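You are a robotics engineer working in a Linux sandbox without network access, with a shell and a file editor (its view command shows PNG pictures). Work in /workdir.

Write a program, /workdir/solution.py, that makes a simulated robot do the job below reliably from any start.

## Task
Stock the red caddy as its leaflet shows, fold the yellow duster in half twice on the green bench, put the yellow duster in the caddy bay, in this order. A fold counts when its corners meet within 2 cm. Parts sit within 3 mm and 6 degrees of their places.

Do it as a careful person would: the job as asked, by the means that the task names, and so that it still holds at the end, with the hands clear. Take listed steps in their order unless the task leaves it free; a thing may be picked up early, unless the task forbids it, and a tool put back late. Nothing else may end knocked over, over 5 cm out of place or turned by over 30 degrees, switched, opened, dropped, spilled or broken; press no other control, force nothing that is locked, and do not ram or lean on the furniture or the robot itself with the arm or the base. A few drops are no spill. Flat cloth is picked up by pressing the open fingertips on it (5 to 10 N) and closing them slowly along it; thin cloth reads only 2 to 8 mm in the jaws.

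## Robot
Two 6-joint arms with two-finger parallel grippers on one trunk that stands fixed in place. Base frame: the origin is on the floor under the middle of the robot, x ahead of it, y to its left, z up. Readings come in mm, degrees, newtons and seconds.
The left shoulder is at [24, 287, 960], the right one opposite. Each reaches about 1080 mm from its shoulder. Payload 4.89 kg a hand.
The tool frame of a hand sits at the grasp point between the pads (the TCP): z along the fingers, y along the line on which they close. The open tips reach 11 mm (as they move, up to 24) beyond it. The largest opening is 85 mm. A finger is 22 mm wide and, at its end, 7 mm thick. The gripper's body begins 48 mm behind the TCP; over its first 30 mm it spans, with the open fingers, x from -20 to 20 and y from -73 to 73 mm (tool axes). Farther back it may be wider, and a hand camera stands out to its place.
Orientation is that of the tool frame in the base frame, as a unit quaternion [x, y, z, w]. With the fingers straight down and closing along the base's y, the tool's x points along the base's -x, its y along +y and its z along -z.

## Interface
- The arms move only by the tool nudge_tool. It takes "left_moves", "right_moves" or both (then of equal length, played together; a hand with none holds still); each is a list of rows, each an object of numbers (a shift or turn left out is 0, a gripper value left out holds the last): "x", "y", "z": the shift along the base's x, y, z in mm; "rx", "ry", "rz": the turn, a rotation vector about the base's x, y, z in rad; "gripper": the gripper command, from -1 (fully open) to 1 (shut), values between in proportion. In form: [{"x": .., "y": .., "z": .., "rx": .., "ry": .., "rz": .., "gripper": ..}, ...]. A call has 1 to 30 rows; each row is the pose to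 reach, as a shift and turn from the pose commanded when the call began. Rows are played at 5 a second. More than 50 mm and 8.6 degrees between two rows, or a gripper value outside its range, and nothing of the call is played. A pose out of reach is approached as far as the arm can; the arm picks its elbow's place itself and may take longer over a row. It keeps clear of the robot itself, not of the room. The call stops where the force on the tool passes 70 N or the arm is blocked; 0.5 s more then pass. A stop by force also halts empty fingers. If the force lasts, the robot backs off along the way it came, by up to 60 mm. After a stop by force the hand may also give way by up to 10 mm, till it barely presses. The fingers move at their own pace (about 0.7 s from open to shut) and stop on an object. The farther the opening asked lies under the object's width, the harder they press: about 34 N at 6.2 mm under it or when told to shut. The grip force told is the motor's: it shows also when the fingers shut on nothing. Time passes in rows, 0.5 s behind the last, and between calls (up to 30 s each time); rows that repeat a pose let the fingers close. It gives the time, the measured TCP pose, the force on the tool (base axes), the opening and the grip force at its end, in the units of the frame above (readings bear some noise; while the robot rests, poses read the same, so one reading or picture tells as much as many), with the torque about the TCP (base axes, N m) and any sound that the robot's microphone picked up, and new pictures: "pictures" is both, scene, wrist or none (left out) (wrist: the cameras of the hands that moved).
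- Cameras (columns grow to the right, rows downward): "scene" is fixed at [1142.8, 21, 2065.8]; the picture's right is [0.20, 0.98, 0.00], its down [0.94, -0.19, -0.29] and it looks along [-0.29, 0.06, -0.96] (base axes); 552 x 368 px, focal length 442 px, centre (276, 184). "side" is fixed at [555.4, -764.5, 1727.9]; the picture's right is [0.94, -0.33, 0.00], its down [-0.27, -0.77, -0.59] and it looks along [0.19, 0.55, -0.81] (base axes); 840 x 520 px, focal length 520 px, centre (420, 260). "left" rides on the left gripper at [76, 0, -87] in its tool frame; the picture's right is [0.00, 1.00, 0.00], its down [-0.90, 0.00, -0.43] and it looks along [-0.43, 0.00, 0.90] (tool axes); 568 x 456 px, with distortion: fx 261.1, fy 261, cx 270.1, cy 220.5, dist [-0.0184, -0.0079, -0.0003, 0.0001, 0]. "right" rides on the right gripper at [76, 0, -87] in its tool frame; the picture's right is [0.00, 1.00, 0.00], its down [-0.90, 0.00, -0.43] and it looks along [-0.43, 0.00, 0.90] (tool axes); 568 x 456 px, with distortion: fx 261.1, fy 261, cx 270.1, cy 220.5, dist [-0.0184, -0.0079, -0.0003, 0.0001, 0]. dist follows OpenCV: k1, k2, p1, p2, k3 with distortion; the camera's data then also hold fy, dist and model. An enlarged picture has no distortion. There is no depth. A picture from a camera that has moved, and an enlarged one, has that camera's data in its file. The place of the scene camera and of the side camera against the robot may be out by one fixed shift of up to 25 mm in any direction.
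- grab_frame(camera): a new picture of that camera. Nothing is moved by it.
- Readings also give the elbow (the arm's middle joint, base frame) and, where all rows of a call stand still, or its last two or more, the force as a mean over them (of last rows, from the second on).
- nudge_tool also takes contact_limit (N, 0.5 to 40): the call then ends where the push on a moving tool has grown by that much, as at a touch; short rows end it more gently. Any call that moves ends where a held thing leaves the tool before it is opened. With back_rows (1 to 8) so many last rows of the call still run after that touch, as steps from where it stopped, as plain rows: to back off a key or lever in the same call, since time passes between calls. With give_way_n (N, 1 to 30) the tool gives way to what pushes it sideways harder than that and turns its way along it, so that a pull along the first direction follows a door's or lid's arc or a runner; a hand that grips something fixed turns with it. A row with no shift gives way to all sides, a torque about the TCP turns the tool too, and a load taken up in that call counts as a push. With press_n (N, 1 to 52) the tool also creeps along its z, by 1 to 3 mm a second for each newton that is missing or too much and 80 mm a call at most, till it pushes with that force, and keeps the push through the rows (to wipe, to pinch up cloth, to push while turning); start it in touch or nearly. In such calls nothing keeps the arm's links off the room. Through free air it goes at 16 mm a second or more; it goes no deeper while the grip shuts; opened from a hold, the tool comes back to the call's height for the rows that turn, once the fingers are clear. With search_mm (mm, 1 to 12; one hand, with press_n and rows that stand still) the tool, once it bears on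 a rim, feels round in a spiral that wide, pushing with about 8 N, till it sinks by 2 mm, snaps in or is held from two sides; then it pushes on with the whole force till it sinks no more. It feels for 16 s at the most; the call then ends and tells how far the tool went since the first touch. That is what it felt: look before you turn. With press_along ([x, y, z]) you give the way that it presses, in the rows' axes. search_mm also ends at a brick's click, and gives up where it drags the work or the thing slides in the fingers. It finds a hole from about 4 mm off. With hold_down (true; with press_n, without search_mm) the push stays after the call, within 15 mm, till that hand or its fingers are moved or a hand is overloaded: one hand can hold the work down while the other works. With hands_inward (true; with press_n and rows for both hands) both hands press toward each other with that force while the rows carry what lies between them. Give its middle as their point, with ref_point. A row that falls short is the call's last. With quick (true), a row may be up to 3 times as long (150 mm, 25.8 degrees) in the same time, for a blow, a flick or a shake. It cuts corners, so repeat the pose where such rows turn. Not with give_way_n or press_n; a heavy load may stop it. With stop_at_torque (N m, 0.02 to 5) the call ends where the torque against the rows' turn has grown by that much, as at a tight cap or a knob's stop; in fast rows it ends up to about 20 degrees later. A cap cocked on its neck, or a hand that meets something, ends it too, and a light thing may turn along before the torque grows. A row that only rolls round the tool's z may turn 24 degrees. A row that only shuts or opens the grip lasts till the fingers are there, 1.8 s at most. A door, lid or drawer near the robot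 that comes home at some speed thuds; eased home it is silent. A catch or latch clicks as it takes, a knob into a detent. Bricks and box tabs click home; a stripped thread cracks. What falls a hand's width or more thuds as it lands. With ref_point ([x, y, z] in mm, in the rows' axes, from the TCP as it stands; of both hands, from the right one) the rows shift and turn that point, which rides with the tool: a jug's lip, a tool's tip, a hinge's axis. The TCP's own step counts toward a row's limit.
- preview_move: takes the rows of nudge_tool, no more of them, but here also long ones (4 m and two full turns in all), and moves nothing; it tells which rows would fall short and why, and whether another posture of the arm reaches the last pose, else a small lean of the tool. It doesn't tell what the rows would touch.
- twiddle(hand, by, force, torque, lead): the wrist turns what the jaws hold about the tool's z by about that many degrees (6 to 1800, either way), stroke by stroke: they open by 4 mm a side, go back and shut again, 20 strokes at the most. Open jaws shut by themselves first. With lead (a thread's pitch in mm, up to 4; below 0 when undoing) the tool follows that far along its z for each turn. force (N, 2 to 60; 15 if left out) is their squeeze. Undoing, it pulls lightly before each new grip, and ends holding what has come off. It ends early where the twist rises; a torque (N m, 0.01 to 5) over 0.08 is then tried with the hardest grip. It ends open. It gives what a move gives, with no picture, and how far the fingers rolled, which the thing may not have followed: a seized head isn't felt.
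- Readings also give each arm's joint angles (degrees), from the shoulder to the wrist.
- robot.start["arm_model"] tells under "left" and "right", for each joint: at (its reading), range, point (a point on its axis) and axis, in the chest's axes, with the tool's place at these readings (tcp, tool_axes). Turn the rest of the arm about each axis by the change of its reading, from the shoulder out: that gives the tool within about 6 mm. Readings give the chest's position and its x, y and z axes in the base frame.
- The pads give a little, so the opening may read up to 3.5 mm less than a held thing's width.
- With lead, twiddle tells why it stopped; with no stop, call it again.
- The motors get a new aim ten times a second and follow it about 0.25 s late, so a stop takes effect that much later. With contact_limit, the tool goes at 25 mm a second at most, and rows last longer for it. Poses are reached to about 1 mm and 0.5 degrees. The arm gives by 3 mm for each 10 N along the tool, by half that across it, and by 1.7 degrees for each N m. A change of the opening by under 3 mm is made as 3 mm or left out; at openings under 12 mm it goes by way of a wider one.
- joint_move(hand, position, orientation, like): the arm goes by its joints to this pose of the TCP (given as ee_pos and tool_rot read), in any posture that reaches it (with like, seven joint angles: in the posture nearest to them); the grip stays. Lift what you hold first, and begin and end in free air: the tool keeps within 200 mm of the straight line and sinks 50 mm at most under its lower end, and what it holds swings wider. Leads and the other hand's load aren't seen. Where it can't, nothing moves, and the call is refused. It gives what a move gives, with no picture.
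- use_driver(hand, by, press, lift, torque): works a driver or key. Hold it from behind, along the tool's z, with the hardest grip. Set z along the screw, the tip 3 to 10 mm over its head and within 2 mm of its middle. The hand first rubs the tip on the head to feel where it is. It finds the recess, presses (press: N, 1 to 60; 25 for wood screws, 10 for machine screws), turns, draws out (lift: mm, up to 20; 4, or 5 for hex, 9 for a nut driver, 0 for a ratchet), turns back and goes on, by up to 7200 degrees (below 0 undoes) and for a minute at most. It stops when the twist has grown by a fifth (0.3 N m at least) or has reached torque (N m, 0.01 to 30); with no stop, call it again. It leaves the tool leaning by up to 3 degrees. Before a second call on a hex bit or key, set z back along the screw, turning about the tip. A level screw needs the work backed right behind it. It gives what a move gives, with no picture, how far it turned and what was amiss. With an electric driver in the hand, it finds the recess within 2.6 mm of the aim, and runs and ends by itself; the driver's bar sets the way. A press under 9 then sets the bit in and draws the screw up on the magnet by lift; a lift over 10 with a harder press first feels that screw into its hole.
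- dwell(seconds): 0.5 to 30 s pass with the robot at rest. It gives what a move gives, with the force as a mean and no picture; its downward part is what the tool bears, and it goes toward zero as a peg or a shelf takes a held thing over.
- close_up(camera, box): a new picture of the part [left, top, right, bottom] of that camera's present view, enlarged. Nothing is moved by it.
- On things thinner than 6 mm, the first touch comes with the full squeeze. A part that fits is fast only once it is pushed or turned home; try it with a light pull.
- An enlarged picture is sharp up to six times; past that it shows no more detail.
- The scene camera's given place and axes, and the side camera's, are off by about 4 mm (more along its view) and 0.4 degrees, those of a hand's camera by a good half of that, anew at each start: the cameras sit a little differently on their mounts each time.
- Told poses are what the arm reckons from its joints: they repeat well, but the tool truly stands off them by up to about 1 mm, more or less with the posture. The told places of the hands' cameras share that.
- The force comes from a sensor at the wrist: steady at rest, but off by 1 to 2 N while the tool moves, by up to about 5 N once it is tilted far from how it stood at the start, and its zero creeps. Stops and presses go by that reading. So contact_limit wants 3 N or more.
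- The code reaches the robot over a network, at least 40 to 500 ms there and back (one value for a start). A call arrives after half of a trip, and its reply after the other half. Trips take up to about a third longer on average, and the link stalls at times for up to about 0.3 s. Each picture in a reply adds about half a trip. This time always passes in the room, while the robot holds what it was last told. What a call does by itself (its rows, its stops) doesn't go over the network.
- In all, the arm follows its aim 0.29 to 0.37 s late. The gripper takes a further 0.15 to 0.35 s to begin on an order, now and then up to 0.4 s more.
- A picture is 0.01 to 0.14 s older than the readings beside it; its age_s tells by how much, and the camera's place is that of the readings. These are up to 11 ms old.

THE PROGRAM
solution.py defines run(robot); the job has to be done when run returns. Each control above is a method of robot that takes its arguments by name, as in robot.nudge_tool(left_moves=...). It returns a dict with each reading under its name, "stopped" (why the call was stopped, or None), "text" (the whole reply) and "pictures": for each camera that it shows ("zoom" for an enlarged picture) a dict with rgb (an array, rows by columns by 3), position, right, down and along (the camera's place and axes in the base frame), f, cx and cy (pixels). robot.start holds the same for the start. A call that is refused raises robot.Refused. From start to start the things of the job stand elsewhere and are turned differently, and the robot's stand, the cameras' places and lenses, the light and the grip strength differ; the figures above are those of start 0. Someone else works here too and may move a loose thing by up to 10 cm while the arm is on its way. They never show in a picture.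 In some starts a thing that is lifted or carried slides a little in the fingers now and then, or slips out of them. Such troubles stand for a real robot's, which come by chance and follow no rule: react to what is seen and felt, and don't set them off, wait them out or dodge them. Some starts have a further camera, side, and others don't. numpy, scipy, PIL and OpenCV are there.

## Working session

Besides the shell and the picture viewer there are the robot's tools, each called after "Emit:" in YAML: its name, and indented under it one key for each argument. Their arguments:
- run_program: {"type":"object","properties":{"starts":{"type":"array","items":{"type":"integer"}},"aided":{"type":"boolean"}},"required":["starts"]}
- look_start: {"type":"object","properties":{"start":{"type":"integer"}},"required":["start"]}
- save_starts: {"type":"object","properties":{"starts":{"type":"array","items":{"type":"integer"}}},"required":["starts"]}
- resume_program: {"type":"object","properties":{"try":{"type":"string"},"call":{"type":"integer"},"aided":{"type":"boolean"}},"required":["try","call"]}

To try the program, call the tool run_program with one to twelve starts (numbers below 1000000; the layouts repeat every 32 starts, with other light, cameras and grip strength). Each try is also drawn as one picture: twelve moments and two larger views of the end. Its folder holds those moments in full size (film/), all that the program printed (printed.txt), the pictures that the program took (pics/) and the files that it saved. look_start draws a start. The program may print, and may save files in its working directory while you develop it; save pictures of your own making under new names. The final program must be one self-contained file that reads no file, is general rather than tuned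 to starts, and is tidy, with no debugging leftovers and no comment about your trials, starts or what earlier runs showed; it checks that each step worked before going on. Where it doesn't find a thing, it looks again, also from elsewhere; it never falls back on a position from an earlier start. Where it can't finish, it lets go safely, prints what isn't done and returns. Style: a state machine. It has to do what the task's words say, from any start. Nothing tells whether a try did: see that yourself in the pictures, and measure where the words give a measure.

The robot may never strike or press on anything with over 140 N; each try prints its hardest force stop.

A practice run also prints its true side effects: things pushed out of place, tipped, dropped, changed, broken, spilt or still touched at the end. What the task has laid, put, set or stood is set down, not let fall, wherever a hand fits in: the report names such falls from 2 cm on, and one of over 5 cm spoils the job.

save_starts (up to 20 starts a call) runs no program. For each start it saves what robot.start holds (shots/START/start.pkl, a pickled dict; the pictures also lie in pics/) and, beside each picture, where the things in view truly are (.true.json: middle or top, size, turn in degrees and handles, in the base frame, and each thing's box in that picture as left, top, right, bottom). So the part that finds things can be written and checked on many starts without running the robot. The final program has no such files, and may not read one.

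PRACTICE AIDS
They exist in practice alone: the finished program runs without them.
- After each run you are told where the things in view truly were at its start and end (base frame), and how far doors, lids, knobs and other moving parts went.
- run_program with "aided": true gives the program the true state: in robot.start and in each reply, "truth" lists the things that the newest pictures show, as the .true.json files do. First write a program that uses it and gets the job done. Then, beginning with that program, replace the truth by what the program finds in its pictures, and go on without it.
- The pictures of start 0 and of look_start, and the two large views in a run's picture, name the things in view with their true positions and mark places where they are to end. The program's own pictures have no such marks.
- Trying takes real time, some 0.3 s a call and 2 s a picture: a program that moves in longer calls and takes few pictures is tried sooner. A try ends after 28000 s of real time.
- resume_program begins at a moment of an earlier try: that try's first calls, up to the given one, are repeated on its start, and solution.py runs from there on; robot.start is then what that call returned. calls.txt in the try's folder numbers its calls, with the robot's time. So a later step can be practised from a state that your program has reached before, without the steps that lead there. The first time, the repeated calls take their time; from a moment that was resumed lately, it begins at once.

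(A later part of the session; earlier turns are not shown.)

```bash
cd /workdir; cat src/10_base.py src/20_arm.py
```

```text
"""Stock the red caddy, fold the yellow duster in half twice and lay it in the caddy's bay.

Lengths are in mm, angles in degrees, places in the robot's base frame.
"""
from collections import Counter, namedtuple
from enum import Enum, auto
from itertools import product

import cv2
import numpy as np
from scipy import ndimage
from scipy.optimize import least_squares
from scipy.spatial import KDTree
from scipy.spatial.transform import Rotation
from scipy.stats import siegelslopes

SIDES = ("left", "right")
UP = np.array([0.0, 0.0, 1.0])
DOWN = [0.0, 0.0, -1.0]
BENCH_Z = 740.0

# The caddy in its own axes: from the bay's middle on the bench, toward the rack, leftward, up.
BAY_HALF = (107.3, 146.0)
CADDY_NEAR, CADDY_FAR, CADDY_HALF_WIDTH = -111.1, 175.7, 150.3
FLOOR_HEIGHT, RIM_HEIGHT, HOLE_RIM_HEIGHT = 3.8, 25.2, 24.0
HOLE_ROW = 141.2

# profile: (radius, height) from the foot up; bands: (from, to, colour) along the height;
# grips: heights at which the pads may take it; hole: its place along the rack and its radius.
Bottle = namedtuple("Bottle", "name profile bands grips hole hole_radius")
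BOTTLES = (  # in the order of the leaflet's steps
    Bottle("oil dropper", ((17, 0), (17, 60), (9.3, 70), (9.3, 82), (5, 82), (1.8, 102)),
           ((0, 70, "orange"), (70, 102, "red")), (48, 52), 124.0, 17.9),
    Bottle("thread locker", ((9.5, 0), (9.5, 48), (7, 48), (7, 56), (3, 70)),
           ((0, 48, "blue"), (48, 70, "white")), (45,), 80.0, 10.4),
    Bottle("grease pot", ((23, 0), (23, 37), (24, 37), (24, 54), (23, 55)),
           ((0, 55, "green"),), (46,), 30.0, 23.9),
    Bottle("sealant stick", ((12, 0), (12, 74), (11, 75)),
           ((0, 75, "yellow"),), (58, 64), -22.0, 12.9),
    Bottle("leak tester", ((20, 0), (20, 66), (13, 76), (13, 94)),
           ((0, 76, "white"), (76, 94, "blue")), (52, 57), -72.0, 20.9),
    Bottle("graphite puffer", ((14.5, 0), (14.5, 74.5), (13, 76)),
           ((0, 76, "black"),), (58, 65), -125.0, 15.4),
)

# Where shape and colour do not tell a bottle's top from its foot, a band on its label does:
# the heights that it runs between, and whether it is lighter (1) or darker (-1) than the rest.
LABEL_BANDS = {"grease pot": (12, 23, 1), "sealant stick": (40, 49, -1), "graphite puffer": (46, 56, 1)}

Pose = namedtuple("Pose", "pos rot")
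Stand = namedtuple("Stand", "foot axis")


class Setback(Exception):
    """A step did not work; the state machine decides how to go on."""


# ---------------------------------------------------------------- geometry

def unit(v):
    v = np.asarray(v, float)
    return v / np.linalg.norm(v, axis=-1, keepdims=True)


def span(a, b):
    """The distance between two points as seen from above."""
    return float(np.hypot(a[0] - b[0], a[1] - b[1]))


def level(v):
    return unit([v[0], v[1], 0.0])


def toward(heading):
    return np.array([np.cos(np.radians(heading)), np.sin(np.radians(heading)), 0.0])


def heading_of(v):
    return float(np.degrees(np.arctan2(v[1], v[0])))


def left_of(v):
    return np.cross(UP, v)


def above(point, height):
    """The point at this height over the bench."""
    return np.array([point[0], point[1], BENCH_Z + height])


def turn(axis, angle):
    return Rotation.from_rotvec(unit(axis) * np.radians(angle)).as_matrix()


def rotation_between(a, b):
    return Rotation.from_matrix(b @ a.T).as_rotvec()


def blend(a, b, share):
    rot = Rotation.from_rotvec(share * rotation_between(a.rot, b.rot)).as_matrix() @ a.rot
    return Pose(a.pos + share * (b.pos - a.pos), rot)


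def shifted(pose, by):
    return Pose(pose.pos + by, pose.rot)


def tool_axes(ahead, tilt, up=UP):
    """Fingers pointing against `up`, leaned toward `ahead`; the camera is on the side ahead."""
    sin, cos = np.sin(np.radians(tilt)), np.cos(np.radians(tilt))
    x, z = ahead * cos + up * sin, ahead * sin - up * cos
    return np.column_stack([x, np.cross(z, x), z])


def across(axis):
    """Two unit vectors square to the axis and to each other."""
    first = unit(np.cross(axis, [0.0, 1.0, 0.0] if abs(axis[2]) > 0.7 else UP))
    return first, np.cross(axis, first)


def ring_around(axis, count):
    """Evenly spread unit vectors square to the axis."""
    first, second = across(axis)
    angles = np.linspace(0, 2 * np.pi, count, endpoint=False)
    return np.outer(np.cos(angles), first) + np.outer(np.sin(angles), second)


def bottle_radius(bottle):
    return max(radius for radius, _ in bottle.profile)


def bottle_height(bottle):
    return bottle.profile[-1][1]


def radius_at(bottle, height):
    radii, heights = np.transpose(bottle.profile)
    return np.interp(height, heights, radii, left=-1.0, right=-1.0)


def upright(stand):
    return stand.axis[2] > 0.99


def middle_of(bottle, stand):
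    return stand.foot + bottle_height(bottle) / 2 * stand.axis


class Bench:
    """The bench's front edge: a point on it and the heading from there into the bench."""

    def __init__(self, point, heading):
        self.point, self.heading = above(point, 0.0), heading
        self.inward, self.left = toward(heading), toward(heading + 90)

    def depth(self, points):
        return (points - self.point) @ self.inward

    def at_depth(self, point, depth):
        """The place level with this point that lies so far in from the edge."""
        return above(point + (depth - self.depth(point)) * self.inward, 0.0)


class Caddy:
    """Where the caddy stands."""

    def __init__(self, x, y, heading):
        self.place = np.array([x, y, heading], float)
        self.origin = above((x, y), 0.0)
        self.ahead = toward(heading)
        self.axes = np.array([self.ahead, left_of(self.ahead), UP])

    def to_base(self, local):
        return self.origin + np.asarray(local, float) @ self.axes

    def to_local(self, points):
        return (np.asarray(points, float) - self.origin) @ self.axes.T

    def seat(self, bottle):
        """Where this bottle's foot belongs."""
        return self.to_base([HOLE_ROW, bottle.hole, FLOOR_HEIGHT])

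    def covers(self, points, margin=0.0):
        u, v, _ = np.moveaxis(self.to_local(points), -1, 0)
        return ((u > CADDY_NEAR - margin) & (u < CADDY_FAR + margin)
                & (np.abs(v) < CADDY_HALF_WIDTH + margin))

    def ground(self, points):
        """The height of what a thing would rest on at these places."""
        on_rack = self.to_local(points)[..., 0] > BAY_HALF[0]
        return BENCH_Z + self.covers(points) * np.where(on_rack, RIM_HEIGHT, FLOOR_HEIGHT)

    def buries(self, points):
        """Which of these points lie inside the bench or the rack."""
        in_hole = np.any([np.linalg.norm((points - self.seat(bottle))[:, :2], axis=1) < bottle.hole_radius
                          for bottle in BOTTLES], axis=0)
        return points[:, 2] < np.where(in_hole, BENCH_Z, self.ground(points)) - 3


# ---------------------------------------------------------------- the arms' shape and reach

SHOULDER = {"left": np.array([60.0, 420.0, 960.0]), "right": np.array([60.0, -420.0, 960.0])}
WRIST_OFFSET = {"left": -134.0, "right": 134.0}
UPPER_ARM, FOREARM, WRIST_LINK, TOOL_LENGTH = 425.0, 392.0, 100.0, 242.0
LONGEST_STRETCH, WIDEST_ROLL, WIDEST_OPENING = 811.0, 170.0, 85.0
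CAMERA_ON_TOOL = np.array([76.0, 0.0, -87.0])
CAMERA_SIGHT = np.array([-0.267, 0.0, 0.964])  # the middle of what the fingers leave in view

Posture = namedtuple("Posture", "stretch roll sway links")


def tip_reach(opening):
    """How far the fingertips stand beyond the TCP."""
    return 24.0 - 13.0 * (max(opening - 5.0, 0.0) / 80.0) ** 2.4


def wrist_axes(side, pos, fingers):
    """The wrist's middle, the arm's outward and sideways axes, and the wrist link's axis."""
    wrist = pos - TOOL_LENGTH * fingers
    out = wrist - SHOULDER[side]
    skew = np.arcsin(np.clip(WRIST_OFFSET[side] / np.hypot(out[0], out[1]), -1.0, 1.0))
    radial = toward(heading_of(out) - np.degrees(skew))
    sideways = left_of(radial)
    return wrist, radial, sideways, unit(np.cross(fingers, sideways))


def posture(side, pose):
    """How far the arm is stretched, its last joint rolled and its tool swayed, and its links."""
    fingers = pose.rot[:, 2]
    wrist, radial, sideways, link = wrist_axes(side, pose.pos, fingers)
    knee = wrist - WRIST_LINK * link
    out, rise = (knee - SHOULDER[side]) @ radial, knee[2] - SHOULDER[side][2]
    stretch = np.hypot(out, rise)
    bend = (UPPER_ARM ** 2 + stretch ** 2 - FOREARM ** 2) / (2 * UPPER_ARM * stretch)
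    slope = np.arctan2(rise, out) + np.arccos(np.clip(bend, -1.0, 1.0))
    elbow = SHOULDER[side] + UPPER_ARM * (radial * np.cos(slope) + UP * np.sin(slope))
    offset = WRIST_OFFSET[side] * sideways
    links = ((elbow, knee - offset), (knee - 1.25 * offset, knee),
             (knee - 25 * link, wrist), (wrist - 25 * fingers, wrist + 95 * fingers))
    roll = np.degrees(np.arctan2(link @ pose.rot[:, 1], -link @ pose.rot[:, 0]))
    return Posture(stretch, roll, np.degrees(np.arcsin(fingers @ sideways)), links)


def reachable(side, pose):
    arm = posture(side, pose)
    return 250 < arm.stretch < LONGEST_STRETCH and abs(arm.roll) < WIDEST_ROLL and abs(arm.sway) < 60


def drawn_in(side, pose):
    """The pose, drawn toward the shoulder as far as the arm's length asks."""
    for _ in range(40):
        if posture(side, pose).stretch < LONGEST_STRETCH:
            break
        pose = shifted(pose, 4 * level(SHOULDER[side] - pose.pos))
    return pose


def rolled(side, pos, fingers, roll):
    """The pose with these fingers and this angle of the last joint."""
    x = turn(fingers, roll) @ -wrist_axes(side, pos, fingers)[3]
    return Pose(pos, np.column_stack([x, np.cross(fingers, x), fingers]))


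def tips_at(tip, rot, opening=0.0):
    return Pose(tip - tip_reach(opening) * rot[:, 2], rot)


def leaned(side, tip, rot, axis=None):
    """The fingertips at this place, the hand leaned about the axis as far as the arm's reach asks."""
    outward = left_of(level(tip - SHOULDER[side]))
    axis = outward if axis is None else axis * np.sign(axis @ outward)
    for lean in range(0, 46, 2):
        pose = tips_at(tip, turn(axis, -lean) @ rot)
        if posture(side, pose).stretch < 800:
            break
    return pose


def hand_boxes(opening):
    """The gripper as boxes in tool axes: their lower and their upper corners."""
    gap, tip = opening / 2, tip_reach(opening)
    finger = [(11, gap, gap + 7, tip - 38, tip),
              (11, gap + 7, gap + 12.5, tip - 38, tip - 6),
              (18, gap - 2, gap + 18, tip - 50, tip - 37),
              (18, gap - 2, gap + 33, tip - 62, tip - 43),
              (20, 10, (gap + 33 + 62 + 0.16 * opening) / 2, tip - 80, tip - 60),
              (20, 10, 62 + 0.16 * opening, -96, tip - 78)]
    boxes = [((-x, y0, z0), (x, y1, z1)) for x, y0, y1, z0, z1 in finger]
    boxes += [((-x, -y1, z0), (x, -y0, z1)) for x, y0, y1, z0, z1 in finger]
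    boxes += [((-20, -32, -104), (20, 32, -48)), ((-38, -38, -160), (38, 38, -103)),
              ((-56, -18, -122), (-28, 18, -84)), ((37, -18, -128), (100, 18, -84))]
    return np.array(boxes, float).transpose(1, 0, 2)


def box_corners(boxes):
    picks = np.array([[i, j, k] for i in (0, 1) for j in (0, 1) for k in (0, 1)], bool)
    return np.where(picks, boxes[1][:, None], boxes[0][:, None])


def hand_gap(pose, opening, points):
    """The least distance from the gripper to the points."""
    local = (points - pose.pos) @ pose.rot
    local = local[np.linalg.norm(local - [20, 0, -65], axis=1) < 150]
    if not len(local):
        return 50.0
    low, high = hand_boxes(opening)
    outside = np.maximum(low - local[:, None], local[:, None] - high).clip(min=0)
    return float(np.sqrt((outside ** 2).sum(axis=2).min()))


def lowest_point(pose, opening):
    return float(pose.pos[2] + (box_corners(hand_boxes(opening)) @ pose.rot[2]).min())


def link_gap(side, pose, points, radius=48.0):
    """The least distance from the forearm and the wrist to the points."""
    gap = np.inf
    for a, b in posture(side, pose).links:
        share = np.clip((points - a) @ (b - a) / ((b - a) @ (b - a)), 0, 1)
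        gap = min(gap, np.linalg.norm(points - a - share[:, None] * (b - a), axis=1).min())
    return float(gap - radius)


def bottle_points(bottle, stand, step=5.0, count=20):
    """Points all over a bottle's skin."""
    top = bottle_height(bottle)
    heights = np.linspace(0, top, int(top / step) + 1)
    radii = np.append(radius_at(bottle, heights), [bottle.profile[-1][0] / 2, 0.0])
    heights = np.append(heights, [top, top])
    ring = ring_around(stand.axis, count)
    return (stand.foot + heights[:, None, None] * stand.axis + radii[:, None, None] * ring).reshape(-1, 3)


def grid(us, vs, heights):
    return np.stack(np.meshgrid(us, vs, heights), axis=-1).reshape(-1, 3)


def caddy_points(caddy):
    """Points on the caddy's walls and rack, and on a slope behind it for the leaflet."""
    lengthwise = np.arange(CADDY_NEAR, CADDY_FAR, 6.0)
    crosswise = np.linspace(-CADDY_HALF_WIDTH, CADDY_HALF_WIDTH, 51)
    wall = [RIM_HEIGHT / 2, RIM_HEIGHT]
    leaflet = grid([CADDY_FAR + 15], np.arange(-330, 331, 20.0), np.arange(0, 270, 20.0))
    leaflet[:, 0] += 0.55 * leaflet[:, 2]
    return caddy.to_base(np.vstack([
        grid(lengthwise, [-CADDY_HALF_WIDTH, -BAY_HALF[1], BAY_HALF[1], CADDY_HALF_WIDTH], wall),
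        grid([CADDY_NEAR, -BAY_HALF[0], BAY_HALF[0]], crosswise, wall),
        grid(np.linspace(BAY_HALF[0], CADDY_FAR, 10), crosswise, [RIM_HEIGHT]), leaflet]))


# ---------------------------------------------------------------- moving

class Rig:
    """The robot's controls, in absolute poses."""

    def __init__(self, robot):
        self.robot = robot
        self.reading = robot.start

    def pose(self, side):
        return Pose(np.array(self.reading[side + "_ee_pos"], float),
                    Rotation.from_quat(self.reading[side + "_tool_rot"]).as_matrix())

    def opening(self, side):
        return self.reading[side + "_grip_width"]

    def squeezes(self, side):
        return self.reading[side + "_grip_force"] > 8

    def picture(self, camera):
        reply = self.robot.grab_frame(camera=camera)
        self.reading = {**self.reading, **reply}
        return reply["pictures"][camera]

    def play(self, steps, **options):
        """Play rows of (pose, opening) for each side; gives the reason of a stop, or None."""
        base = {side: self.pose(side) for side in steps}
        for first in range(0, len(next(iter(steps.values()))), 30):
            moves = {}
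            for side, rows in steps.items():
                part = rows[first:first + 30]
                moves[side + "_moves"] = [self.row(base[side], *row) for row in part]
                base[side] = part[-1][0]
            self.reading = self.robot.nudge_tool(**moves, **options)
            if self.reading["stopped"]:
                return self.reading["stopped"]
        return None

    @staticmethod
    def row(base, pose, opening):
        change = np.concatenate([pose.pos - base.pos, rotation_between(base.rot, pose.rot)])
        row = dict(zip(("x", "y", "z", "rx", "ry", "rz"), (round(float(c), 5) for c in change)))
        if opening is not None:
            row["gripper"] = float(np.clip(1 - 2 * opening / WIDEST_OPENING, -1, 1))
        return row

    def move(self, paths, pace=45.0, opening=None, rest=0, **options):
        """Take the hands together through their lists of poses, `pace` mm a row at most."""
        steps = {side: [] for side in paths}
        here = {side: self.pose(side) for side in paths}
        for goals in zip(*paths.values()):
            goals = dict(zip(paths, goals))
            count = max(1, int(np.ceil(max(
                max(np.linalg.norm(goals[side].pos - here[side].pos) / pace,
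                    np.degrees(np.linalg.norm(rotation_between(here[side].rot, goals[side].rot))) / 8.0)
                for side in paths))))
            for side in paths:
                steps[side] += [(blend(here[side], goals[side], (k + 1) / count), opening)
                                for k in range(count)]
            here = goals
        return self.play({side: rows + rows[-1:] * rest for side, rows in steps.items()}, **options)

    def reach(self, paths, **options):
        """A move that has to arrive."""
        stop = self.move(paths, **options)
        if stop:
            raise Setback(stop)
        for side, path in paths.items():
            if np.linalg.norm(self.pose(side).pos - path[-1].pos) > 8:
                raise Setback(f"the {side} hand fell short")

    def settle(self, side, goal, within=0.35):
        """Take out what is left between the hand and its goal."""
        for _ in range(3):
            if np.linalg.norm(self.pose(side).pos - goal.pos) < within:
                return
            self.reach({side: [goal]}, pace=10.0, rest=1)

    def grip(self, sides, openings, **options):
        """Take the jaws through these openings with the hands at rest."""
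        return self.play({side: [(self.pose(side), opening) for opening in openings] for side in sides},
                         **options)

    def travel(self, goals, floor, opening=None):
        """Take empty hands to their goals: up over the floor, across, then down."""
        paths = {}
        legs = 1
        for side, goal in goals.items():
            legs = max(legs, int(abs(posture(side, goal).roll - posture(side, self.pose(side)).roll) / 38) + 1,
                       int(span(goal.pos, self.pose(side).pos) / 220) + 1)
        for side, goal in goals.items():
            start = self.pose(side)
            rolls = posture(side, start).roll, posture(side, goal).roll
            path = []
            for share in np.linspace(0, 1, legs + 1):
                pos = start.pos + share * (goal.pos - start.pos)
                fingers = unit(start.rot[:, 2] + share * (goal.rot[:, 2] - start.rot[:, 2]))
                pos[2] = max(pos[2], floor + 26)
                path.append(drawn_in(side, rolled(side, pos, fingers, rolls[0] + share * (rolls[1] - rolls[0]))))
            paths[side] = path + [goal]
        self.reach(paths, opening=opening)
```

```bash
cd /workdir; cat src/75_fold.py src/80_job.py src/65_states.py
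```

```text
# ---------------------------------------------------------------- the states that fold and stow the duster

PINCH_OPENING, PINCH_FORCE = 42.0, 7.0
SHOVE_FORCE, SHOVE_INSET = 8.0, 78.0
PINCH_INSET = (16.0, 13.0)  # from the hem that is lifted, and from the side hems
WIDE_HOLD, NARROW_HOLD = 269.0, 114.0
LAYING_HEADING = -84.0
OVERHANG = 15.0  # over the bench's edge: enough to take hold of, too little to droop
TIP_CLEARANCE, FACE_LEAN = 2.0, -60.0


class Folding:
    """Folds the duster sideways, then away from the robot, and lays it in the bay.

    Open, it is pinched up by two corners. Folded, it is pushed over the bench's edge
    and taken there by its faces, so that all layers are held.
    """

    def __init__(self, place):
        self.place, self.rig = place, place.rig
        self.sheet = self.last_place = None
        self.loose_corner = None  # the heading, from its middle, of the corner where the hems meet
        self.folds, self.shoves, self.flat_length, self.stowed = 0, 0, 0.0, False

    # ---- helpers

    def carry(self, hems, width, steps=1, **options):
        self.rig.reach(hem_paths(hems, width, steps), **options)

    def check_hold(self):
        for side in SIDES:
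            if self.rig.opening(side) < 0.8:
                raise Setback(f"the {side} hand does not hold the duster")

    def corner(self, side, guess, direction, radius):
        found = find_corner(self.place.look(side), guess, unit(direction), radius)
        if found is None:
            raise Setback(f"the {side} hand's camera does not show the duster's corner")
        return found

    def look_at_sheet(self, target, distance, height=CLOTH_HEIGHT):
        """The duster as the left hand sees it from above; the hand follows until all of it shows."""
        for heading in (100, 100, 60, 140):
            view = self.place.look_from("left", target, distance, heading, 15)
            points, shown = yellow_outline([view], target, 420.0, 1.5, height)
            if len(points) < 150:
                return None
            if shown.all():
                return Sheet(points)
            target, distance = above(points.mean(axis=0), 0.0), max(distance, 420.0)
        return None

    def shove(self, start, goal, angle):
        """Press the open left hand on the duster, turn it by the angle and take it to the goal."""
        rig, opening = self.rig, 80.0
        first = 180.0 - angle / 2

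        def pressing(point, heading, height):
            return tips_at(above(point, height), tool_axes(toward(heading), 0), opening)

        self.place.go_alone("left", pressing(start, first, 60.0), opening)
        rig.reach({"left": [pressing(start, first, 18.0)]})
        rig.grip(["left"], [opening] * 7, press_n=SHOVE_FORCE)
        height = rig.pose("left").pos[2] - tip_reach(opening) - BENCH_Z
        if height > 12:
            raise Setback("the fingertips did not come down on the duster")
        path = [pressing(start, first + share * angle, height) for share in (0.5, 1.0)]
        rig.move({"left": path + [pressing(goal, first + angle, height)]}, pace=8.0, rest=1, press_n=SHOVE_FORCE)
        self.place.rise(["left"], 60.0)

    def take_by_faces(self):
        """Shut both hands on the hem that stands out over the edge; gives the place between them."""
        bench, rig = self.place.bench, self.rig
        hold = bench.at_depth((self.sheet.near_left + self.sheet.near_right) / 2, -TIP_CLEARANCE)

        def hem(back, height, lean):
            return Hem(hold - back * bench.inward, bench.heading, height, lean)

        rig.travel(holding(hem(20, 100, -30), NARROW_HOLD), SAFE_Z, 56.0)
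        self.carry([hem(25, 50, -35), hem(55, 45, FACE_LEAN), hem(55, 3, FACE_LEAN)], NARROW_HOLD)
        self.carry([hem(0, 3, FACE_LEAN)], NARROW_HOLD, pace=20.0, rest=1)
        rig.grip(SIDES, [45, 35, 25, 15, 5, 0, 0, 0])
        self.check_hold()
        return hold

    def go_on_from(self, sheet):
        """The next state, by where the duster lies and how often it looks folded."""
        self.sheet, self.last_place = sheet, sheet.middle
        if self.place.caddy.covers(sheet.middle):
            return State.INSPECT_BAY
        folds = sheet.folds()
        partly_over_edge = self.folds > 0 and self.place.bench.depth(sheet.corners).min() < 5
        if partly_over_edge and (folds is None or folds > self.folds):
            folds = self.folds
        if folds is None:
            raise Setback("the duster does not lie flat and square")
        self.folds = folds
        return State.PINCH_CORNERS if folds == 0 else State.ALIGN

    # ---- states

    def search_duster(self):
        caddy = self.place.caddy
        points, _ = yellow_outline(self.place.overview(), caddy.to_base([0, 300, 0]), 600.0, 4.0)
        targets = [points.mean(axis=0)] if len(points) > 60 else []
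        for target in targets + list(caddy.to_base([[0, 400, 0], [0, 650, 0], [0, 150, 0]])):
            sheet = self.look_at_sheet(target, 420.0)
            if sheet:
                return self.go_on_from(sheet)
        raise Setback("the duster is not to be seen")

    def measure_duster(self):
        sheet = self.look_at_sheet(self.last_place, 420.0 - 50 * self.folds)
        if not sheet:
            raise Setback("the duster is not where it was left")
        return self.go_on_from(sheet)

    def pinch_corners(self):
        sheet, rig = self.sheet, self.rig
        ahead = level(sheet.far_left + sheet.far_right - sheet.near_left - sheet.near_right)
        outward = {"left": left_of(ahead), "right": -left_of(ahead)}
        corners = {"left": sheet.near_left, "right": sheet.near_right}
        hems = {"left": level(sheet.far_left - sheet.near_left), "right": level(sheet.far_right - sheet.near_right)}

        def over(side, height):
            spot = corners[side] + PINCH_INSET[0] * hems[side] - PINCH_INSET[1] * outward[side]
            return leaned(side, above(spot, height), tool_axes(outward[side], 0), ahead)

        rig.travel({side: over(side, 70.0) for side in SIDES}, SAFE_Z, PINCH_OPENING)
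        for side in SIDES:
            seen = find_corner(self.place.look(side), corners[side], unit(outward[side] - ahead), 45.0)
            if seen is None or span(seen, corners[side]) > 12:
                raise Setback("the duster has moved")
            corners[side] = seen
        rig.reach({side: [over(side, 40.0), over(side, 16.0)] for side in SIDES})
        rig.grip(SIDES, [PINCH_OPENING] * 7, press_n=PINCH_FORCE, press_along=DOWN)
        rig.grip(SIDES, [*np.linspace(PINCH_OPENING, 0, 10), 0, 0], press_n=PINCH_FORCE, press_along=DOWN)
        self.check_hold()
        return State.FOLD_SIDEWAYS

    def fold_sideways(self):
        """Hang the duster up, lay half of it down toward the caddy and bring the held hem back."""
        place, rig, bench = self.place, self.rig, self.place.bench
        left, right = (rig.pose(side).pos + tip_reach(0) * rig.pose(side).rot[:, 2] for side in SIDES)
        start, heading = above((left + right) / 2, 0.0), heading_of(left_of(right - left))
        beside = max(place.caddy.to_base([0, CADDY_HALF_WIDTH, 0])[1] + 35, 80.0) + FOLDED_SIZE
        free = bench.at_depth(np.array([0.0, beside, BENCH_Z]), DUSTER_SIZE / 2 + 18)
        laying = bench.heading + LAYING_HEADING
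        ends = [free + sign * DUSTER_SIZE / 2 * left_of(toward(laying)) for sign in (1, -1)]

        def hem(distance, height):
            return Hem(free + distance * toward(laying), laying, height, 0.0)

        self.carry([Hem(start, heading, 25.0, 0.0)], span(left, right), pace=12.0)
        self.carry([Hem(start, heading, 50.0, 0.0)], WIDE_HOLD, pace=12.0)
        self.check_hold()
        self.carry([Hem(start, heading, 50.0, 0.0), Hem(start + 60 * toward(heading), heading, 290.0, 0.0),
                    hem(0, 290.0)], WIDE_HOLD, 4, pace=25.0, rest=4)
        self.check_hold()
        self.last_place = free + FOLDED_SIZE / 2 * toward(laying)
        self.carry([hem(0, 290.0), hem(15, 258.0), hem(152, 120.0)], WIDE_HOLD, 3, pace=15.0)
        for leg in (((125, 120.0), (88, 98.0), (52, 52.0)), ((23, 14.0),)):
            side_way = left_of(toward(laying))
            ends = [self.corner(side, end, sign * side_way - toward(laying), 80.0)
                    for side, end, sign in zip(SIDES, ends, (1, -1))]
            free, laying = (ends[0] + ends[1]) / 2, heading_of(left_of(ends[1] - ends[0]))
            self.check_hold()
            self.carry([hem(*place_on_leg) for place_on_leg in leg], WIDE_HOLD, pace=12.0)
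        rig.grip(SIDES, [10, 20, 30, 40, 40])
        place.rise(SIDES, 80.0)
        self.folds, self.loose_corner = 1, None
        return State.MEASURE_DUSTER

    def align(self):
        """Turn and push the folded duster until the hem to be held stands out over the bench's edge."""
        sheet, bench = self.sheet, self.place.bench
        angle = (bench.heading - sheet.heading + 45) % 90 - 45
        if self.folds == 1:
            angle += 90 * (sheet.width > sheet.length)
        elif self.loose_corner is not None:
            angle += 90 * round(((bench.heading + 135 - self.loose_corner - angle + 180) % 360 - 180) / 90)
        spin = turn(UP, angle)
        turned = (sheet.corners - sheet.middle) @ spin.T
        near_hem = turned[np.argsort(turned @ bench.inward)[:2]].mean(axis=0)
        half_length = np.linalg.norm(near_hem)
        if bench.depth(sheet.corners).min() > 5:
            self.flat_length = 2 * half_length
        drooping = max(self.flat_length - 2 * half_length - 5, 0.0)
        overhang = drooping - bench.depth(sheet.middle + near_hem)
        if abs(angle) < 3 and abs(overhang - OVERHANG) < 2 + self.shoves / 2:
            self.shoves = 0
            return State.FOLD_AWAY if self.folds == 1 else State.STOW
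        spot = sheet.middle + (near_hem + SHOVE_INSET * bench.inward) @ spin
        goal = bench.at_depth(spot, SHOVE_INSET + drooping - OVERHANG)
        self.shove(spot, goal, angle)
        self.shoves += 1
        self.last_place = goal + (half_length - SHOVE_INSET) * bench.inward
        if self.loose_corner is not None:
            self.loose_corner += angle
        return State.MEASURE_DUSTER

    def fold_away(self):
        """Take the near hem over to the far one."""
        sheet, bench, rig = self.sheet, self.place.bench, self.rig
        hold = self.take_by_faces()
        grip_depth = (hold - sheet.near_left) @ bench.inward
        far_hem = hold + sheet.far_left - sheet.near_left
        far_corner = sheet.far_left - 105 * bench.inward

        def hem(place, distance, height, lean):
            return Hem(place + distance * bench.inward, bench.heading, height, lean)

        self.carry([hem(hold, 0, 3, FACE_LEAN), hem(hold, -10, 60, -45), hem(hold, -60, 110, -25),
                    hem(hold, -5, 150, -10)], NARROW_HOLD, 3, pace=15.0)
        for leg in (((-150, 145, -5), (-95, 115, 0), (-60, 66, 5)), ((-9 - grip_depth, 20, 12),)):
            self.check_hold()
            far_corner = self.corner("left", far_corner, bench.inward + bench.left, 70.0)
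            far_hem = bench.at_depth(far_hem, bench.depth(far_corner))
            self.carry([hem(far_hem, *place) for place in leg], NARROW_HOLD, pace=12.0)
        rig.grip(SIDES, [12, 20, 30, 30])
        self.carry([hem(far_hem, 10 - grip_depth, 24, 10)], NARROW_HOLD, pace=8.0)
        self.place.rise(SIDES, 80.0)
        self.last_place = far_hem - FOLDED_SIZE / 2 * bench.inward
        self.folds, self.loose_corner = 2, bench.heading + 45
        return State.MEASURE_DUSTER

    def stow(self):
        """Carry the duster to the bay, let its far hem touch the floor and lay it down backward."""
        place, bench, caddy = self.place, self.place.bench, self.place.caddy
        hanging = FOLDED_SIZE - OVERHANG + TIP_CLEARANCE

        def in_bay(distance, height, lean=-40.0):
            return Hem(caddy.to_base([distance, leftward, 0]), caddy.place[2], height, lean)

        for leftward in (0, 15, 30, 45):  # as near to the bay's middle as the left arm reaches
            if posture("left", holding(in_bay(58, hanging + 20), NARROW_HOLD)["left"]).stretch < 785:
                break
        hold = self.take_by_faces()
        self.carry([Hem(hold, bench.heading, 3.0, FACE_LEAN), Hem(hold, bench.heading, 60.0, -45.0),
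                    Hem(hold + 40 * bench.inward, bench.heading, hanging + 70, -40.0),
                    in_bay(-30, hanging + 70), in_bay(58, hanging + 20)], NARROW_HOLD, 3, pace=20.0, rest=3)
        self.check_hold()
        self.carry([in_bay(58, hanging + 20), in_bay(40, hanging - 15), in_bay(-20, 55.0), in_bay(-45, 24.0)],
                   NARROW_HOLD, 3, pace=12.0)
        self.rig.grip(SIDES, [12, 20, 20])
        self.carry([in_bay(-72, 44.0)], NARROW_HOLD, pace=8.0)
        self.carry([in_bay(-72, 170.0, -20.0)], NARROW_HOLD)
        self.last_place = in_bay(0, 0).middle
        return State.INSPECT_BAY

    def inspect_bay(self):
        caddy = self.place.caddy
        sheet = self.look_at_sheet(self.last_place, 320.0, FLOOR_HEIGHT + CLOTH_HEIGHT)
        if not sheet or np.any(np.abs(caddy.to_local(sheet.outline)[:, :2]) > np.add(BAY_HALF, 4)):
            raise Setback("the duster is not in the bay")
        self.stowed, self.folds = True, sheet.folds() or 0
        return State.FINISH

    def drop_cloth(self):
        """Lower what the hands hold of the duster, open them and draw them up."""
        rig = self.rig
        if any(rig.squeezes(side) and rig.opening(side) > 0.8 for side in SIDES):
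            drop = min(lowest_point(rig.pose(side), 40.0) - self.place.caddy.ground(rig.pose(side).pos)
                       for side in SIDES) - 25
            if drop > 0:
                rig.move({side: [shifted(rig.pose(side), -drop * UP)] for side in SIDES}, pace=20.0, contact_limit=6)
        rig.grip(SIDES, [20, 40, 40, 40])
        self.place.rise(SIDES, 80.0)
        return State.MEASURE_DUSTER


# ---------------------------------------------------------------- the state machine

# For each state: its action, the state that follows a setback, and how often it may be entered.
# Only states that begin with empty hands have a limit, so the run never ends with a thing held.
Step = namedtuple("Step", "action after_setback most_visits", defaults=[np.inf])


def steps_of(stocking, folding):
    return {
        State.FIND_CADDY: Step(stocking.find_caddy, State.FIND_CADDY, 4),
        State.SURVEY: Step(stocking.survey, State.FIND_CADDY),
        State.CHOOSE_BOTTLE: Step(stocking.choose_bottle, State.FINISH),
        State.HOVER: Step(stocking.hover, State.SEARCH_NEARBY, 36),
        State.GRASP: Step(stocking.grasp, State.LET_GO),
        State.CARRY: Step(stocking.carry, State.LET_GO),
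        State.LOWER: Step(stocking.lower, State.LET_GO),
        State.RELEASE: Step(stocking.release, State.LET_GO),
        State.LET_GO: Step(stocking.let_go, State.SEARCH_NEARBY),
        State.ROLL_CLEAR: Step(stocking.roll_clear, State.MAKE_ROOM, 12),
        State.MAKE_ROOM: Step(stocking.make_room, State.SEARCH_NEARBY, 8),
        State.SEARCH_NEARBY: Step(stocking.search_nearby, State.SEARCH_BENCH),
        State.SEARCH_BENCH: Step(stocking.search_bench, State.SEARCH_BENCH, 8),
        State.INSPECT_RACK: Step(stocking.inspect_rack, State.INSPECT_RACK, 8),
        State.SEARCH_DUSTER: Step(folding.search_duster, State.SEARCH_DUSTER, 5),
        State.MEASURE_DUSTER: Step(folding.measure_duster, State.SEARCH_DUSTER),
        State.PINCH_CORNERS: Step(folding.pinch_corners, State.DROP_CLOTH, 10),
        State.FOLD_SIDEWAYS: Step(folding.fold_sideways, State.DROP_CLOTH),
        State.ALIGN: Step(folding.align, State.DROP_CLOTH, 24),
        State.FOLD_AWAY: Step(folding.fold_away, State.DROP_CLOTH, 6),
        State.STOW: Step(folding.stow, State.DROP_CLOTH, 4),
        State.INSPECT_BAY: Step(folding.inspect_bay, State.SEARCH_DUSTER, 3),
        State.DROP_CLOTH: Step(folding.drop_cloth, State.MEASURE_DUSTER),
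    }


def left_undone(stocking, folding):
    undone = [f"the {bottle.name} is not in its hole" for bottle in stocking.waiting()]
    if folding.folds != 2:
        undone.append("the duster is not folded twice")
    if not folding.stowed:
        undone.append("the duster is not in the bay")
    return undone


def run(robot):
    place = Workplace(robot)
    stocking, folding = Stocking(place), Folding(place)
    steps, visits = steps_of(stocking, folding), Counter()
    state = State.FIND_CADDY
    while state is not State.FINISH and visits[state] < steps[state].most_visits:
        visits[state] += 1
        try:
            state = steps[state].action()
        except (Setback, robot.Refused) as setback:
            print(f"{state.name}: {setback}")
            state = steps[state].after_setback
    try:
        place.park()
    except (Setback, robot.Refused) as setback:
        print(f"The hands could not be drawn back: {setback}")
    undone = left_undone(stocking, folding)
    print("Not done: " + "; ".join(undone) + "." if undone else "The job is done.")


class State(Enum):
    FIND_CADDY = auto()
    SURVEY = auto()
    CHOOSE_BOTTLE = auto()
    HOVER = auto()
    GRASP = auto()
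    CARRY = auto()
    LOWER = auto()
    RELEASE = auto()
    LET_GO = auto()
    ROLL_CLEAR = auto()
    MAKE_ROOM = auto()
    SEARCH_NEARBY = auto()
    SEARCH_BENCH = auto()
    INSPECT_RACK = auto()
    SEARCH_DUSTER = auto()
    MEASURE_DUSTER = auto()
    PINCH_CORNERS = auto()
    FOLD_SIDEWAYS = auto()
    ALIGN = auto()
    FOLD_AWAY = auto()
    STOW = auto()
    INSPECT_BAY = auto()
    DROP_CLOTH = auto()
    FINISH = auto()
```

```bash
cd /workdir; cat src/50_cloth.py src/60_place.py; cat exp/dbg.py; cat tools/cl.py tools/sum.py
```

```text
# ---------------------------------------------------------------- seeing and holding the duster

DUSTER_SIZE, FOLDED_SIZE = 296.0, 146.0
CLOTH_HEIGHT = 3.0

# A hem held by both hands: its middle on the bench, the heading square to it, the fingertips'
# height, and their lean (below zero they point along the heading).
Hem = namedtuple("Hem", "middle heading height lean")


def yellow_outline(views, centre, radius, step, height=CLOTH_HEIGHT):
    """The outline of the largest yellow patch around a place, and which of its points are in view."""
    offsets = np.arange(-radius, radius + 0.1, step)
    points = grid(centre[0] + offsets, centre[1] + offsets, [BENCH_Z + height]).reshape(len(offsets), -1, 3)
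    patch = cv2.morphologyEx(np.uint8(mean_colour(views, "yellow", points) > 0.4), cv2.MORPH_OPEN, np.ones((2, 2)))
    outlines = cv2.findContours(patch, cv2.RETR_EXTERNAL, cv2.CHAIN_APPROX_NONE)[0]
    if not outlines:
        return np.zeros((0, 3)), np.zeros(0, bool)
    columns, rows = max(outlines, key=cv2.contourArea)[:, 0].T
    shown = ndimage.minimum_filter(sum(view.shows(points) for view in views), 7, mode="constant") > 0.9
    return points[rows, columns], shown[rows, columns]


def outermost(outline_points, direction):
    reach = outline_points @ direction
    return above(outline_points[reach > reach.max() - 1.0].mean(axis=0), 0.0)


def find_corner(view, guess, direction, radius):
    """The duster's corner near the guess that points in this direction, or None."""
    points, shown = yellow_outline([view], guess, radius, 1.0)
    if len(points) < 100 or not shown[(points @ direction).argmax()]:
        return None
    return outermost(points, direction)


class Sheet:
    """The duster as seen from above: its corners, its sides and how often it looks folded."""

    def __init__(self, outline_points):
        self.outline = outline_points
        flat = np.float32(outline_points[:, :2])
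        ahead = toward((cv2.minAreaRect(flat)[2] + 45) % 90 - 45)
        left = left_of(ahead)
        self.corners = np.array([outermost(outline_points, unit(a * ahead + b * left))
                                 for a, b in ((-1, 1), (-1, -1), (1, -1), (1, 1))])
        self.near_left, self.near_right, self.far_right, self.far_left = self.corners
        self.middle = self.corners.mean(axis=0)
        lengthwise = (self.far_left + self.far_right - self.near_left - self.near_right) / 2
        crosswise = (self.far_left + self.near_left - self.far_right - self.near_right) / 2
        self.length, self.width = np.linalg.norm(lengthwise), np.linalg.norm(crosswise)
        self.heading = heading_of(lengthwise - left_of(crosswise))
        self.area = cv2.contourArea(flat)

    def folds(self):
        """0, 1 or 2 by its size; None if it lies in no such shape."""
        sides = (self.length, self.width)
        whole = sum(abs(side - DUSTER_SIZE) < 35 for side in sides)
        halved = sum(abs(side - FOLDED_SIZE) < 25 for side in sides)
        return halved if whole + halved == 2 and abs(self.area / (self.length * self.width) - 1) < 0.2 else None


def holding(hem, width):
    """Both hands on the ends of a hem, their cameras outward; close together, the wrists lean apart."""
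    left = left_of(toward(hem.heading))
    return {side: leaned(side, above(hem.middle + sign * width / 2 * left, hem.height),
                         turn(left, hem.lean) @ tool_axes(sign * left, -9.0 if width < 200 else 0.0))
            for side, sign in zip(SIDES, (1, -1))}


def hem_paths(hems, width, steps=1):
    """The two hands' paths through these places of a hem."""
    places = hems[:1] + [Hem(*(a + (b - a) * (k + 1) / steps for a, b in zip(first, second)))
                         for first, second in zip(hems, hems[1:]) for k in range(steps)]
    return {side: [holding(hem, width)[side] for hem in places] for side in SIDES}


# ---------------------------------------------------------------- what the robot knows of its place

PARKED = {"left": Pose(np.array([480.0, 520.0, 1050.0]), tool_axes(toward(180), 0)),
          "right": Pose(np.array([440.0, -560.0, 1050.0]), tool_axes(toward(180), 0))}
SAFE_Z = BENCH_Z + 135


class Workplace:
    """The robot at its bench, and where the things were last seen."""

    def __init__(self, robot):
        self.rig = Rig(robot)
        self.fixed_cameras = [camera for camera in robot.start["pictures"] if camera not in SIDES]
        self.mounts = {side: np.zeros(6) for side in SIDES}
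        self.caddy = self.bench = None
        self.stands = {}

    def room(self, without=None):
        return Room(self.caddy, self.bench,
                    {bottle: stand for bottle, stand in self.stands.items() if bottle != without})

    def park(self, sides=SIDES):
        goals = {side: PARKED[side] for side in sides
                 if np.linalg.norm(self.rig.pose(side).pos - PARKED[side].pos) > 20}
        if goals:
            self.rig.travel(goals, SAFE_Z)

    def go_alone(self, side, pose, opening=WIDEST_OPENING):
        """Take one empty hand somewhere, with the other one out of its way."""
        self.park([other for other in SIDES if other != side])
        self.rig.travel({side: pose}, SAFE_Z, opening)

    def rise(self, sides, height):
        """Lift the hands straight up until their fingertips are this high over the bench."""
        for _ in range(3):
            poses = {side: self.rig.pose(side) for side in sides}
            if not self.rig.move({side: [shifted(pose, max(BENCH_Z + height - lowest_point(pose, 0.0), 0.0) * UP)]
                                  for side, pose in poses.items()}, pace=25.0):
                return
        raise Setback("a hand cannot be lifted")

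    def look(self, side):
        return View(self.rig.picture(side), self.rig.pose(side), self.rig.opening(side), self.mounts[side])

    def look_from(self, side, target, distance, heading, tilt):
        self.go_alone(side, viewpoint(self.room(), side, target, distance, heading, tilt))
        return self.look(side)

    def overview(self):
        """The fixed cameras' views, with the arms drawn back."""
        self.park()
        return [View(self.rig.picture(camera)) for camera in self.fixed_cameras]


# ---- debugging wrapper
import json as _json, time as _time
np.set_printoptions(precision=1, suppress=True, linewidth=200)
_T={}; _LOG=[]; _S={'state':'start','trail':[]}; QUIET=globals().get('QUIET',1)
_pic=Rig.picture
def _picture(self,camera):
    p=_pic(self,camera)
    for t in self.reading.get('truth') or []: _T[t['name']]=t
    _LOG.append(dict(tag=camera+' '+_S['state'],truth=self.reading.get('truth'),clock=self.reading['clock'],mounts={s:_S['place'].mounts[s].tolist() for s in SIDES},pose={s:[self.pose(s).pos.tolist(),self.pose(s).rot.tolist(),self.opening(s)] for s in SIDES}))
    _json.dump(_LOG,open('log.json','w')); return p
Rig.picture=_picture
def _note(*a):
    open('notes.txt','a').write(' '.join(str(x) for x in a)+'\n')
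_play=Rig.play
def _playw(self,steps,**k):
    st=_play(self,steps,**k)
    if (st and not (_S['state']=='LOWER' and 'as was asked' in st) and not (_S['state']=='ALIGN' and 'left the tool' in st)) or 'search_mm' in k: _note('    stop',self.reading['clock'],list(k),st and st[11:90])
    for s in steps:
        if not st and 'press_n' not in k and np.linalg.norm(self.pose(s).pos-steps[s][-1][0].pos)>8: _note('  !! short',s,self.pose(s).pos,steps[s][-1][0].pos,len(steps[s]),self.reading["text"][-420:].replace('\n',' / '))
    return st
Rig.play=_playw
def _cloth():
    t=_T.get('yellow duster')
    if not t: return ''
    c=np.array(t['own_corners']); D=lambda i,j: round(float(np.linalg.norm(c[i]-c[j])))
    return ' '.join('%d,%d,%d'%(p[0],p[1],p[2]-740) for p in c)+' top %d | %d %d | %d %d %d %d'%(t['top_z']-740,D(0,3),D(1,2),D(0,1),D(2,3),D(0,2),D(1,3))
_fc=find_corner
def find_corner(view,guess,direction,radius):
    r=_fc(view,guess,direction,radius); t=_T.get('yellow duster')
    if t:
        c=np.array(t['own_corners']); _note('    corner',r if r is None else r[:2],'guess',guess[:2],'err',None if r is None else (r-c[np.argmin(np.linalg.norm(c-r,axis=1))])[:2],_cloth(),[_S['place'].rig.opening(s) for s in SIDES])
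    return r
def _ser(o):
    if isinstance(o,np.ndarray): return 'np.array(%r)'%o.round(5).tolist()
    if isinstance(o,Bottle): return 'BOTTLES[%d]'%[b.name for b in BOTTLES].index(o.name)
    if isinstance(o,tuple) and hasattr(o,'_fields'): return '%s(%s)'%(type(o).__name__,','.join(map(_ser,o)))
    if isinstance(o,Caddy): return 'Caddy(*%r)'%o.place.tolist()
    if isinstance(o,Bench): return 'Bench(%r,%r)'%(o.point.tolist(),float(o.heading))
    if isinstance(o,Sheet): return 'Sheet(%s)'%_ser(o.outline.round(1))
    if isinstance(o,dict): return ('Counter({%s})' if isinstance(o,Counter) else '{%s}')%','.join(_ser(k)+':'+_ser(v) for k,v in o.items())
    if isinstance(o,set): return 'set([%s])'%','.join(map(_ser,o))
    if isinstance(o,(list,tuple)): return '[%s]'%','.join(map(_ser,o))
    return repr(o.item() if isinstance(o,np.generic) else o)
_ls=label_sense
def label_sense(b,st,v):
    r=_ls(b,st,v); _note('    label',b.name,round(r,2)); return r
_steps=steps_of
def steps_of(stocking,folding):
    place=stocking.place; rig=place.rig; _S['place']=place
    for t in rig.reading.get('truth') or []: _T[t['name']]=t
    _LOG.append(dict(tag='start',truth=rig.reading.get('truth') or []))
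    S=_steps(stocking,folding)
    def wrap(st,f):
        def g():
            open('states.txt','a').write('%s\t%s\t%s\n'%(st.name,rig.reading['clock'],_ser([{k:v for k,v in vars(o).items() if k not in ('rig','place')} for o in (place,stocking,folding)])))
            c0=place.caddy; _S['state']=st.name; t0=_time.time(); n=None
            try:
                n=f(); return n
            except Exception as e:
                _note('  !!',type(e).__name__,e); raise
            finally:
                b=stocking.bottle; x=''
                if place.caddy is not c0 and st.value>2: _note('  !! caddy now',place.caddy.place)
                if st.value<=14 and b and st not in (State.CHOOSE_BOTTLE,State.INSPECT_RACK):
                    x=b.name[:5]; p=stocking.plan
                    if b in place.stands and b.name in _T: x+=' err %s tilt %s axis %s'%(middle_of(b,place.stands[b])-_T[b.name]['centre'],_T[b.name].get('tilt'),place.stands[b].axis.round(2).tolist())
                    if p and st==State.HOVER: x+=' %s %s score %.1f'%(p.side,tuple(p.grasp),p.score)
                    if st==State.STOW: x+=''
                    if p and st in (State.GRASP,State.CARRY,State.LOWER,State.LET_GO): x+=' w %.1f off %s F %s'%(rig.opening(p.side),rig.pose(p.side).pos-p.place.pos,rig.reading[p.side+'_force'])
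                if st==State.SURVEY and place.bench: x='caddy %s bench %s %.1f mounts %s %s '%(place.caddy.place,place.bench.point[0],place.bench.heading,place.mounts['right'],place.mounts['left'])+' '.join('%s %.1f'%(b.name[:3],span(s.foot,_T[b.name]['centre']) if b.name in _T else -1) for b,s in place.stands.items())
                if st in (State.SEARCH_DUSTER,State.MEASURE_DUSTER,State.INSPECT_BAY) and folding.sheet:
                    s=folding.sheet; x='%s hd %.1f %.0f x %.0f fill %.2f || %s'%(' '.join('%.0f,%.0f'%tuple(p[:2]) for p in s.corners),s.heading,s.length,s.width,s.area/s.length/s.width,_cloth())
                if st!=State.CHOOSE_BOTTLE: _note('%4.0f %3.0fs %d %s'%(rig.reading['clock'],_time.time()-t0,len(_LOG),st.name),x)
        return g
    S={k:v._replace(action=wrap(k,v.action)) for k,v in S.items()}
    if rig.reading['clock']>0.5:
        key=min(RESUME,key=lambda k:abs(k[0]-rig.reading['clock'])); name,vals=RESUME[key]; _note('resumed',key,name,rig.reading['clock'])
        for o,v in zip((place,stocking,folding),vals): vars(o).update(v)
        first=S[State.FIND_CADDY]; S[State.FIND_CADDY]=first._replace(action=lambda:(S.__setitem__(State.FIND_CADDY,first),State[name])[1])
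    if 'hook' in globals(): hook(S,stocking,folding,place)
    return S
_tf=Folding.take_by_faces
def _take(self):
    r=_tf(self); _note('    faces',[self.rig.opening(s) for s in SIDES]); return r
Folding.take_by_faces=_take
"""cl.py run : corner offsets relative to c3 at each stage"""
import sys,glob,re
import numpy as np
for d in sorted(glob.glob('/workdir/runs/%s*'%sys.argv[1]),key=lambda d:int(d.split('start')[-1])):
    try: L=open(d+'/notes.txt').read().split('\n')
    except: continue
    o=[]; prev=''; pre=None
    for l in L:
        m=re.match(r' *(\d+) +\d+s \d+ (\w+) ?(.*)',l)
        if not m:
            if '!!' in l: o.append('!!'+l.strip()[10:50])
            continue
        st,x=m.group(2),m.group(3)
        if st in('FIND_DUSTER','SEARCH_DUSTER','MEASURE_DUSTER','INSPECT_BAY') and '||' in x and 'top' in x:
            c=np.array([[int(v) for v in p.split(',')] for p in x.split('||')[1].split('top')[0].split()])
            f=lambda v:'%d,%d'%tuple(v[:2])
            mx=round(max(np.linalg.norm(a-b) for a in c for b in c))
            if prev=='FOLD_SIDEWAYS': o.append('F1 %s %s'%(f(c[0]-c[3]),f(c[1]-c[2])))
            elif prev=='FOLD_AWAY': o.append('| F2 %s %s %s <%d>'%(f(c[0]-c[3]),f(c[1]-c[3]),f(c[2]-c[3]),mx))
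            elif st=='INSPECT_BAY': o.append('| c3 %s | END %s %s %s <%d>'%(last,f(c[0]-c[3]),f(c[1]-c[3]),f(c[2]-c[3]),mx))
            last='%d'%((c[3][0]-597+25)%50-25)
        elif st=='ALIGN': o.append('a')
        prev=st
    print('%3s'%d.split('start')[-1],' '.join(o))
"""sum.py run : one compact block for each start"""
import sys,glob,re
for d in sorted(glob.glob('/workdir/runs/%s*'%sys.argv[1]),key=lambda d:int(d.split('start')[-1])):
    try: L=open(d+'/notes.txt').read().split('\n')
    except: continue
    o=[]; prev=''
    for l in L:
        m=re.match(r' *(\d+) +\d+s \d+ (\w+) ?(.*)',l)
        if not m:
            if '!!' in l: o.append('!!'+l.strip()[10:70].replace('stopped in row','r').replace('; the commanded',''))
            elif 'search_mm' in l: o.append('search['+l.split('): ')[-1][:22]+']')
            continue
        st,x=m.group(2),m.group(3)
        if st in('FIND_DUSTER','SEARCH_DUSTER','MEASURE_DUSTER','INSPECT_BAY') and '||' in x:
            g=x.split('top')[-1].split('|')
            if prev=='FOLD_SIDEWAYS': o.append('F1<%s>'%g[1].strip())
            elif prev=='FOLD_AWAY': o.append('F2<%s>'%max(map(int,(g[1]+g[2]).split())))
            elif st=='INSPECT_BAY': o.append('END<%s>'%max(map(int,(g[1]+g[2]).split())))
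        elif st in('ROLL_CLEAR','MAKE_ROOM'): o.append(st[:4])
        elif st=='ALIGN': o.append('a')
        elif st in('SEARCH_NEARBY','SEARCH_BENCH'): o.append('%s(%s)'%(st[7:11],re.sub(r'\s+',' ',x)[:48]))
        elif st=='HOVER' and 'left' in x: o.append('LEFT '+x[:5])
        prev=st
    print(d.split('/')[-1],' '.join(o))
```

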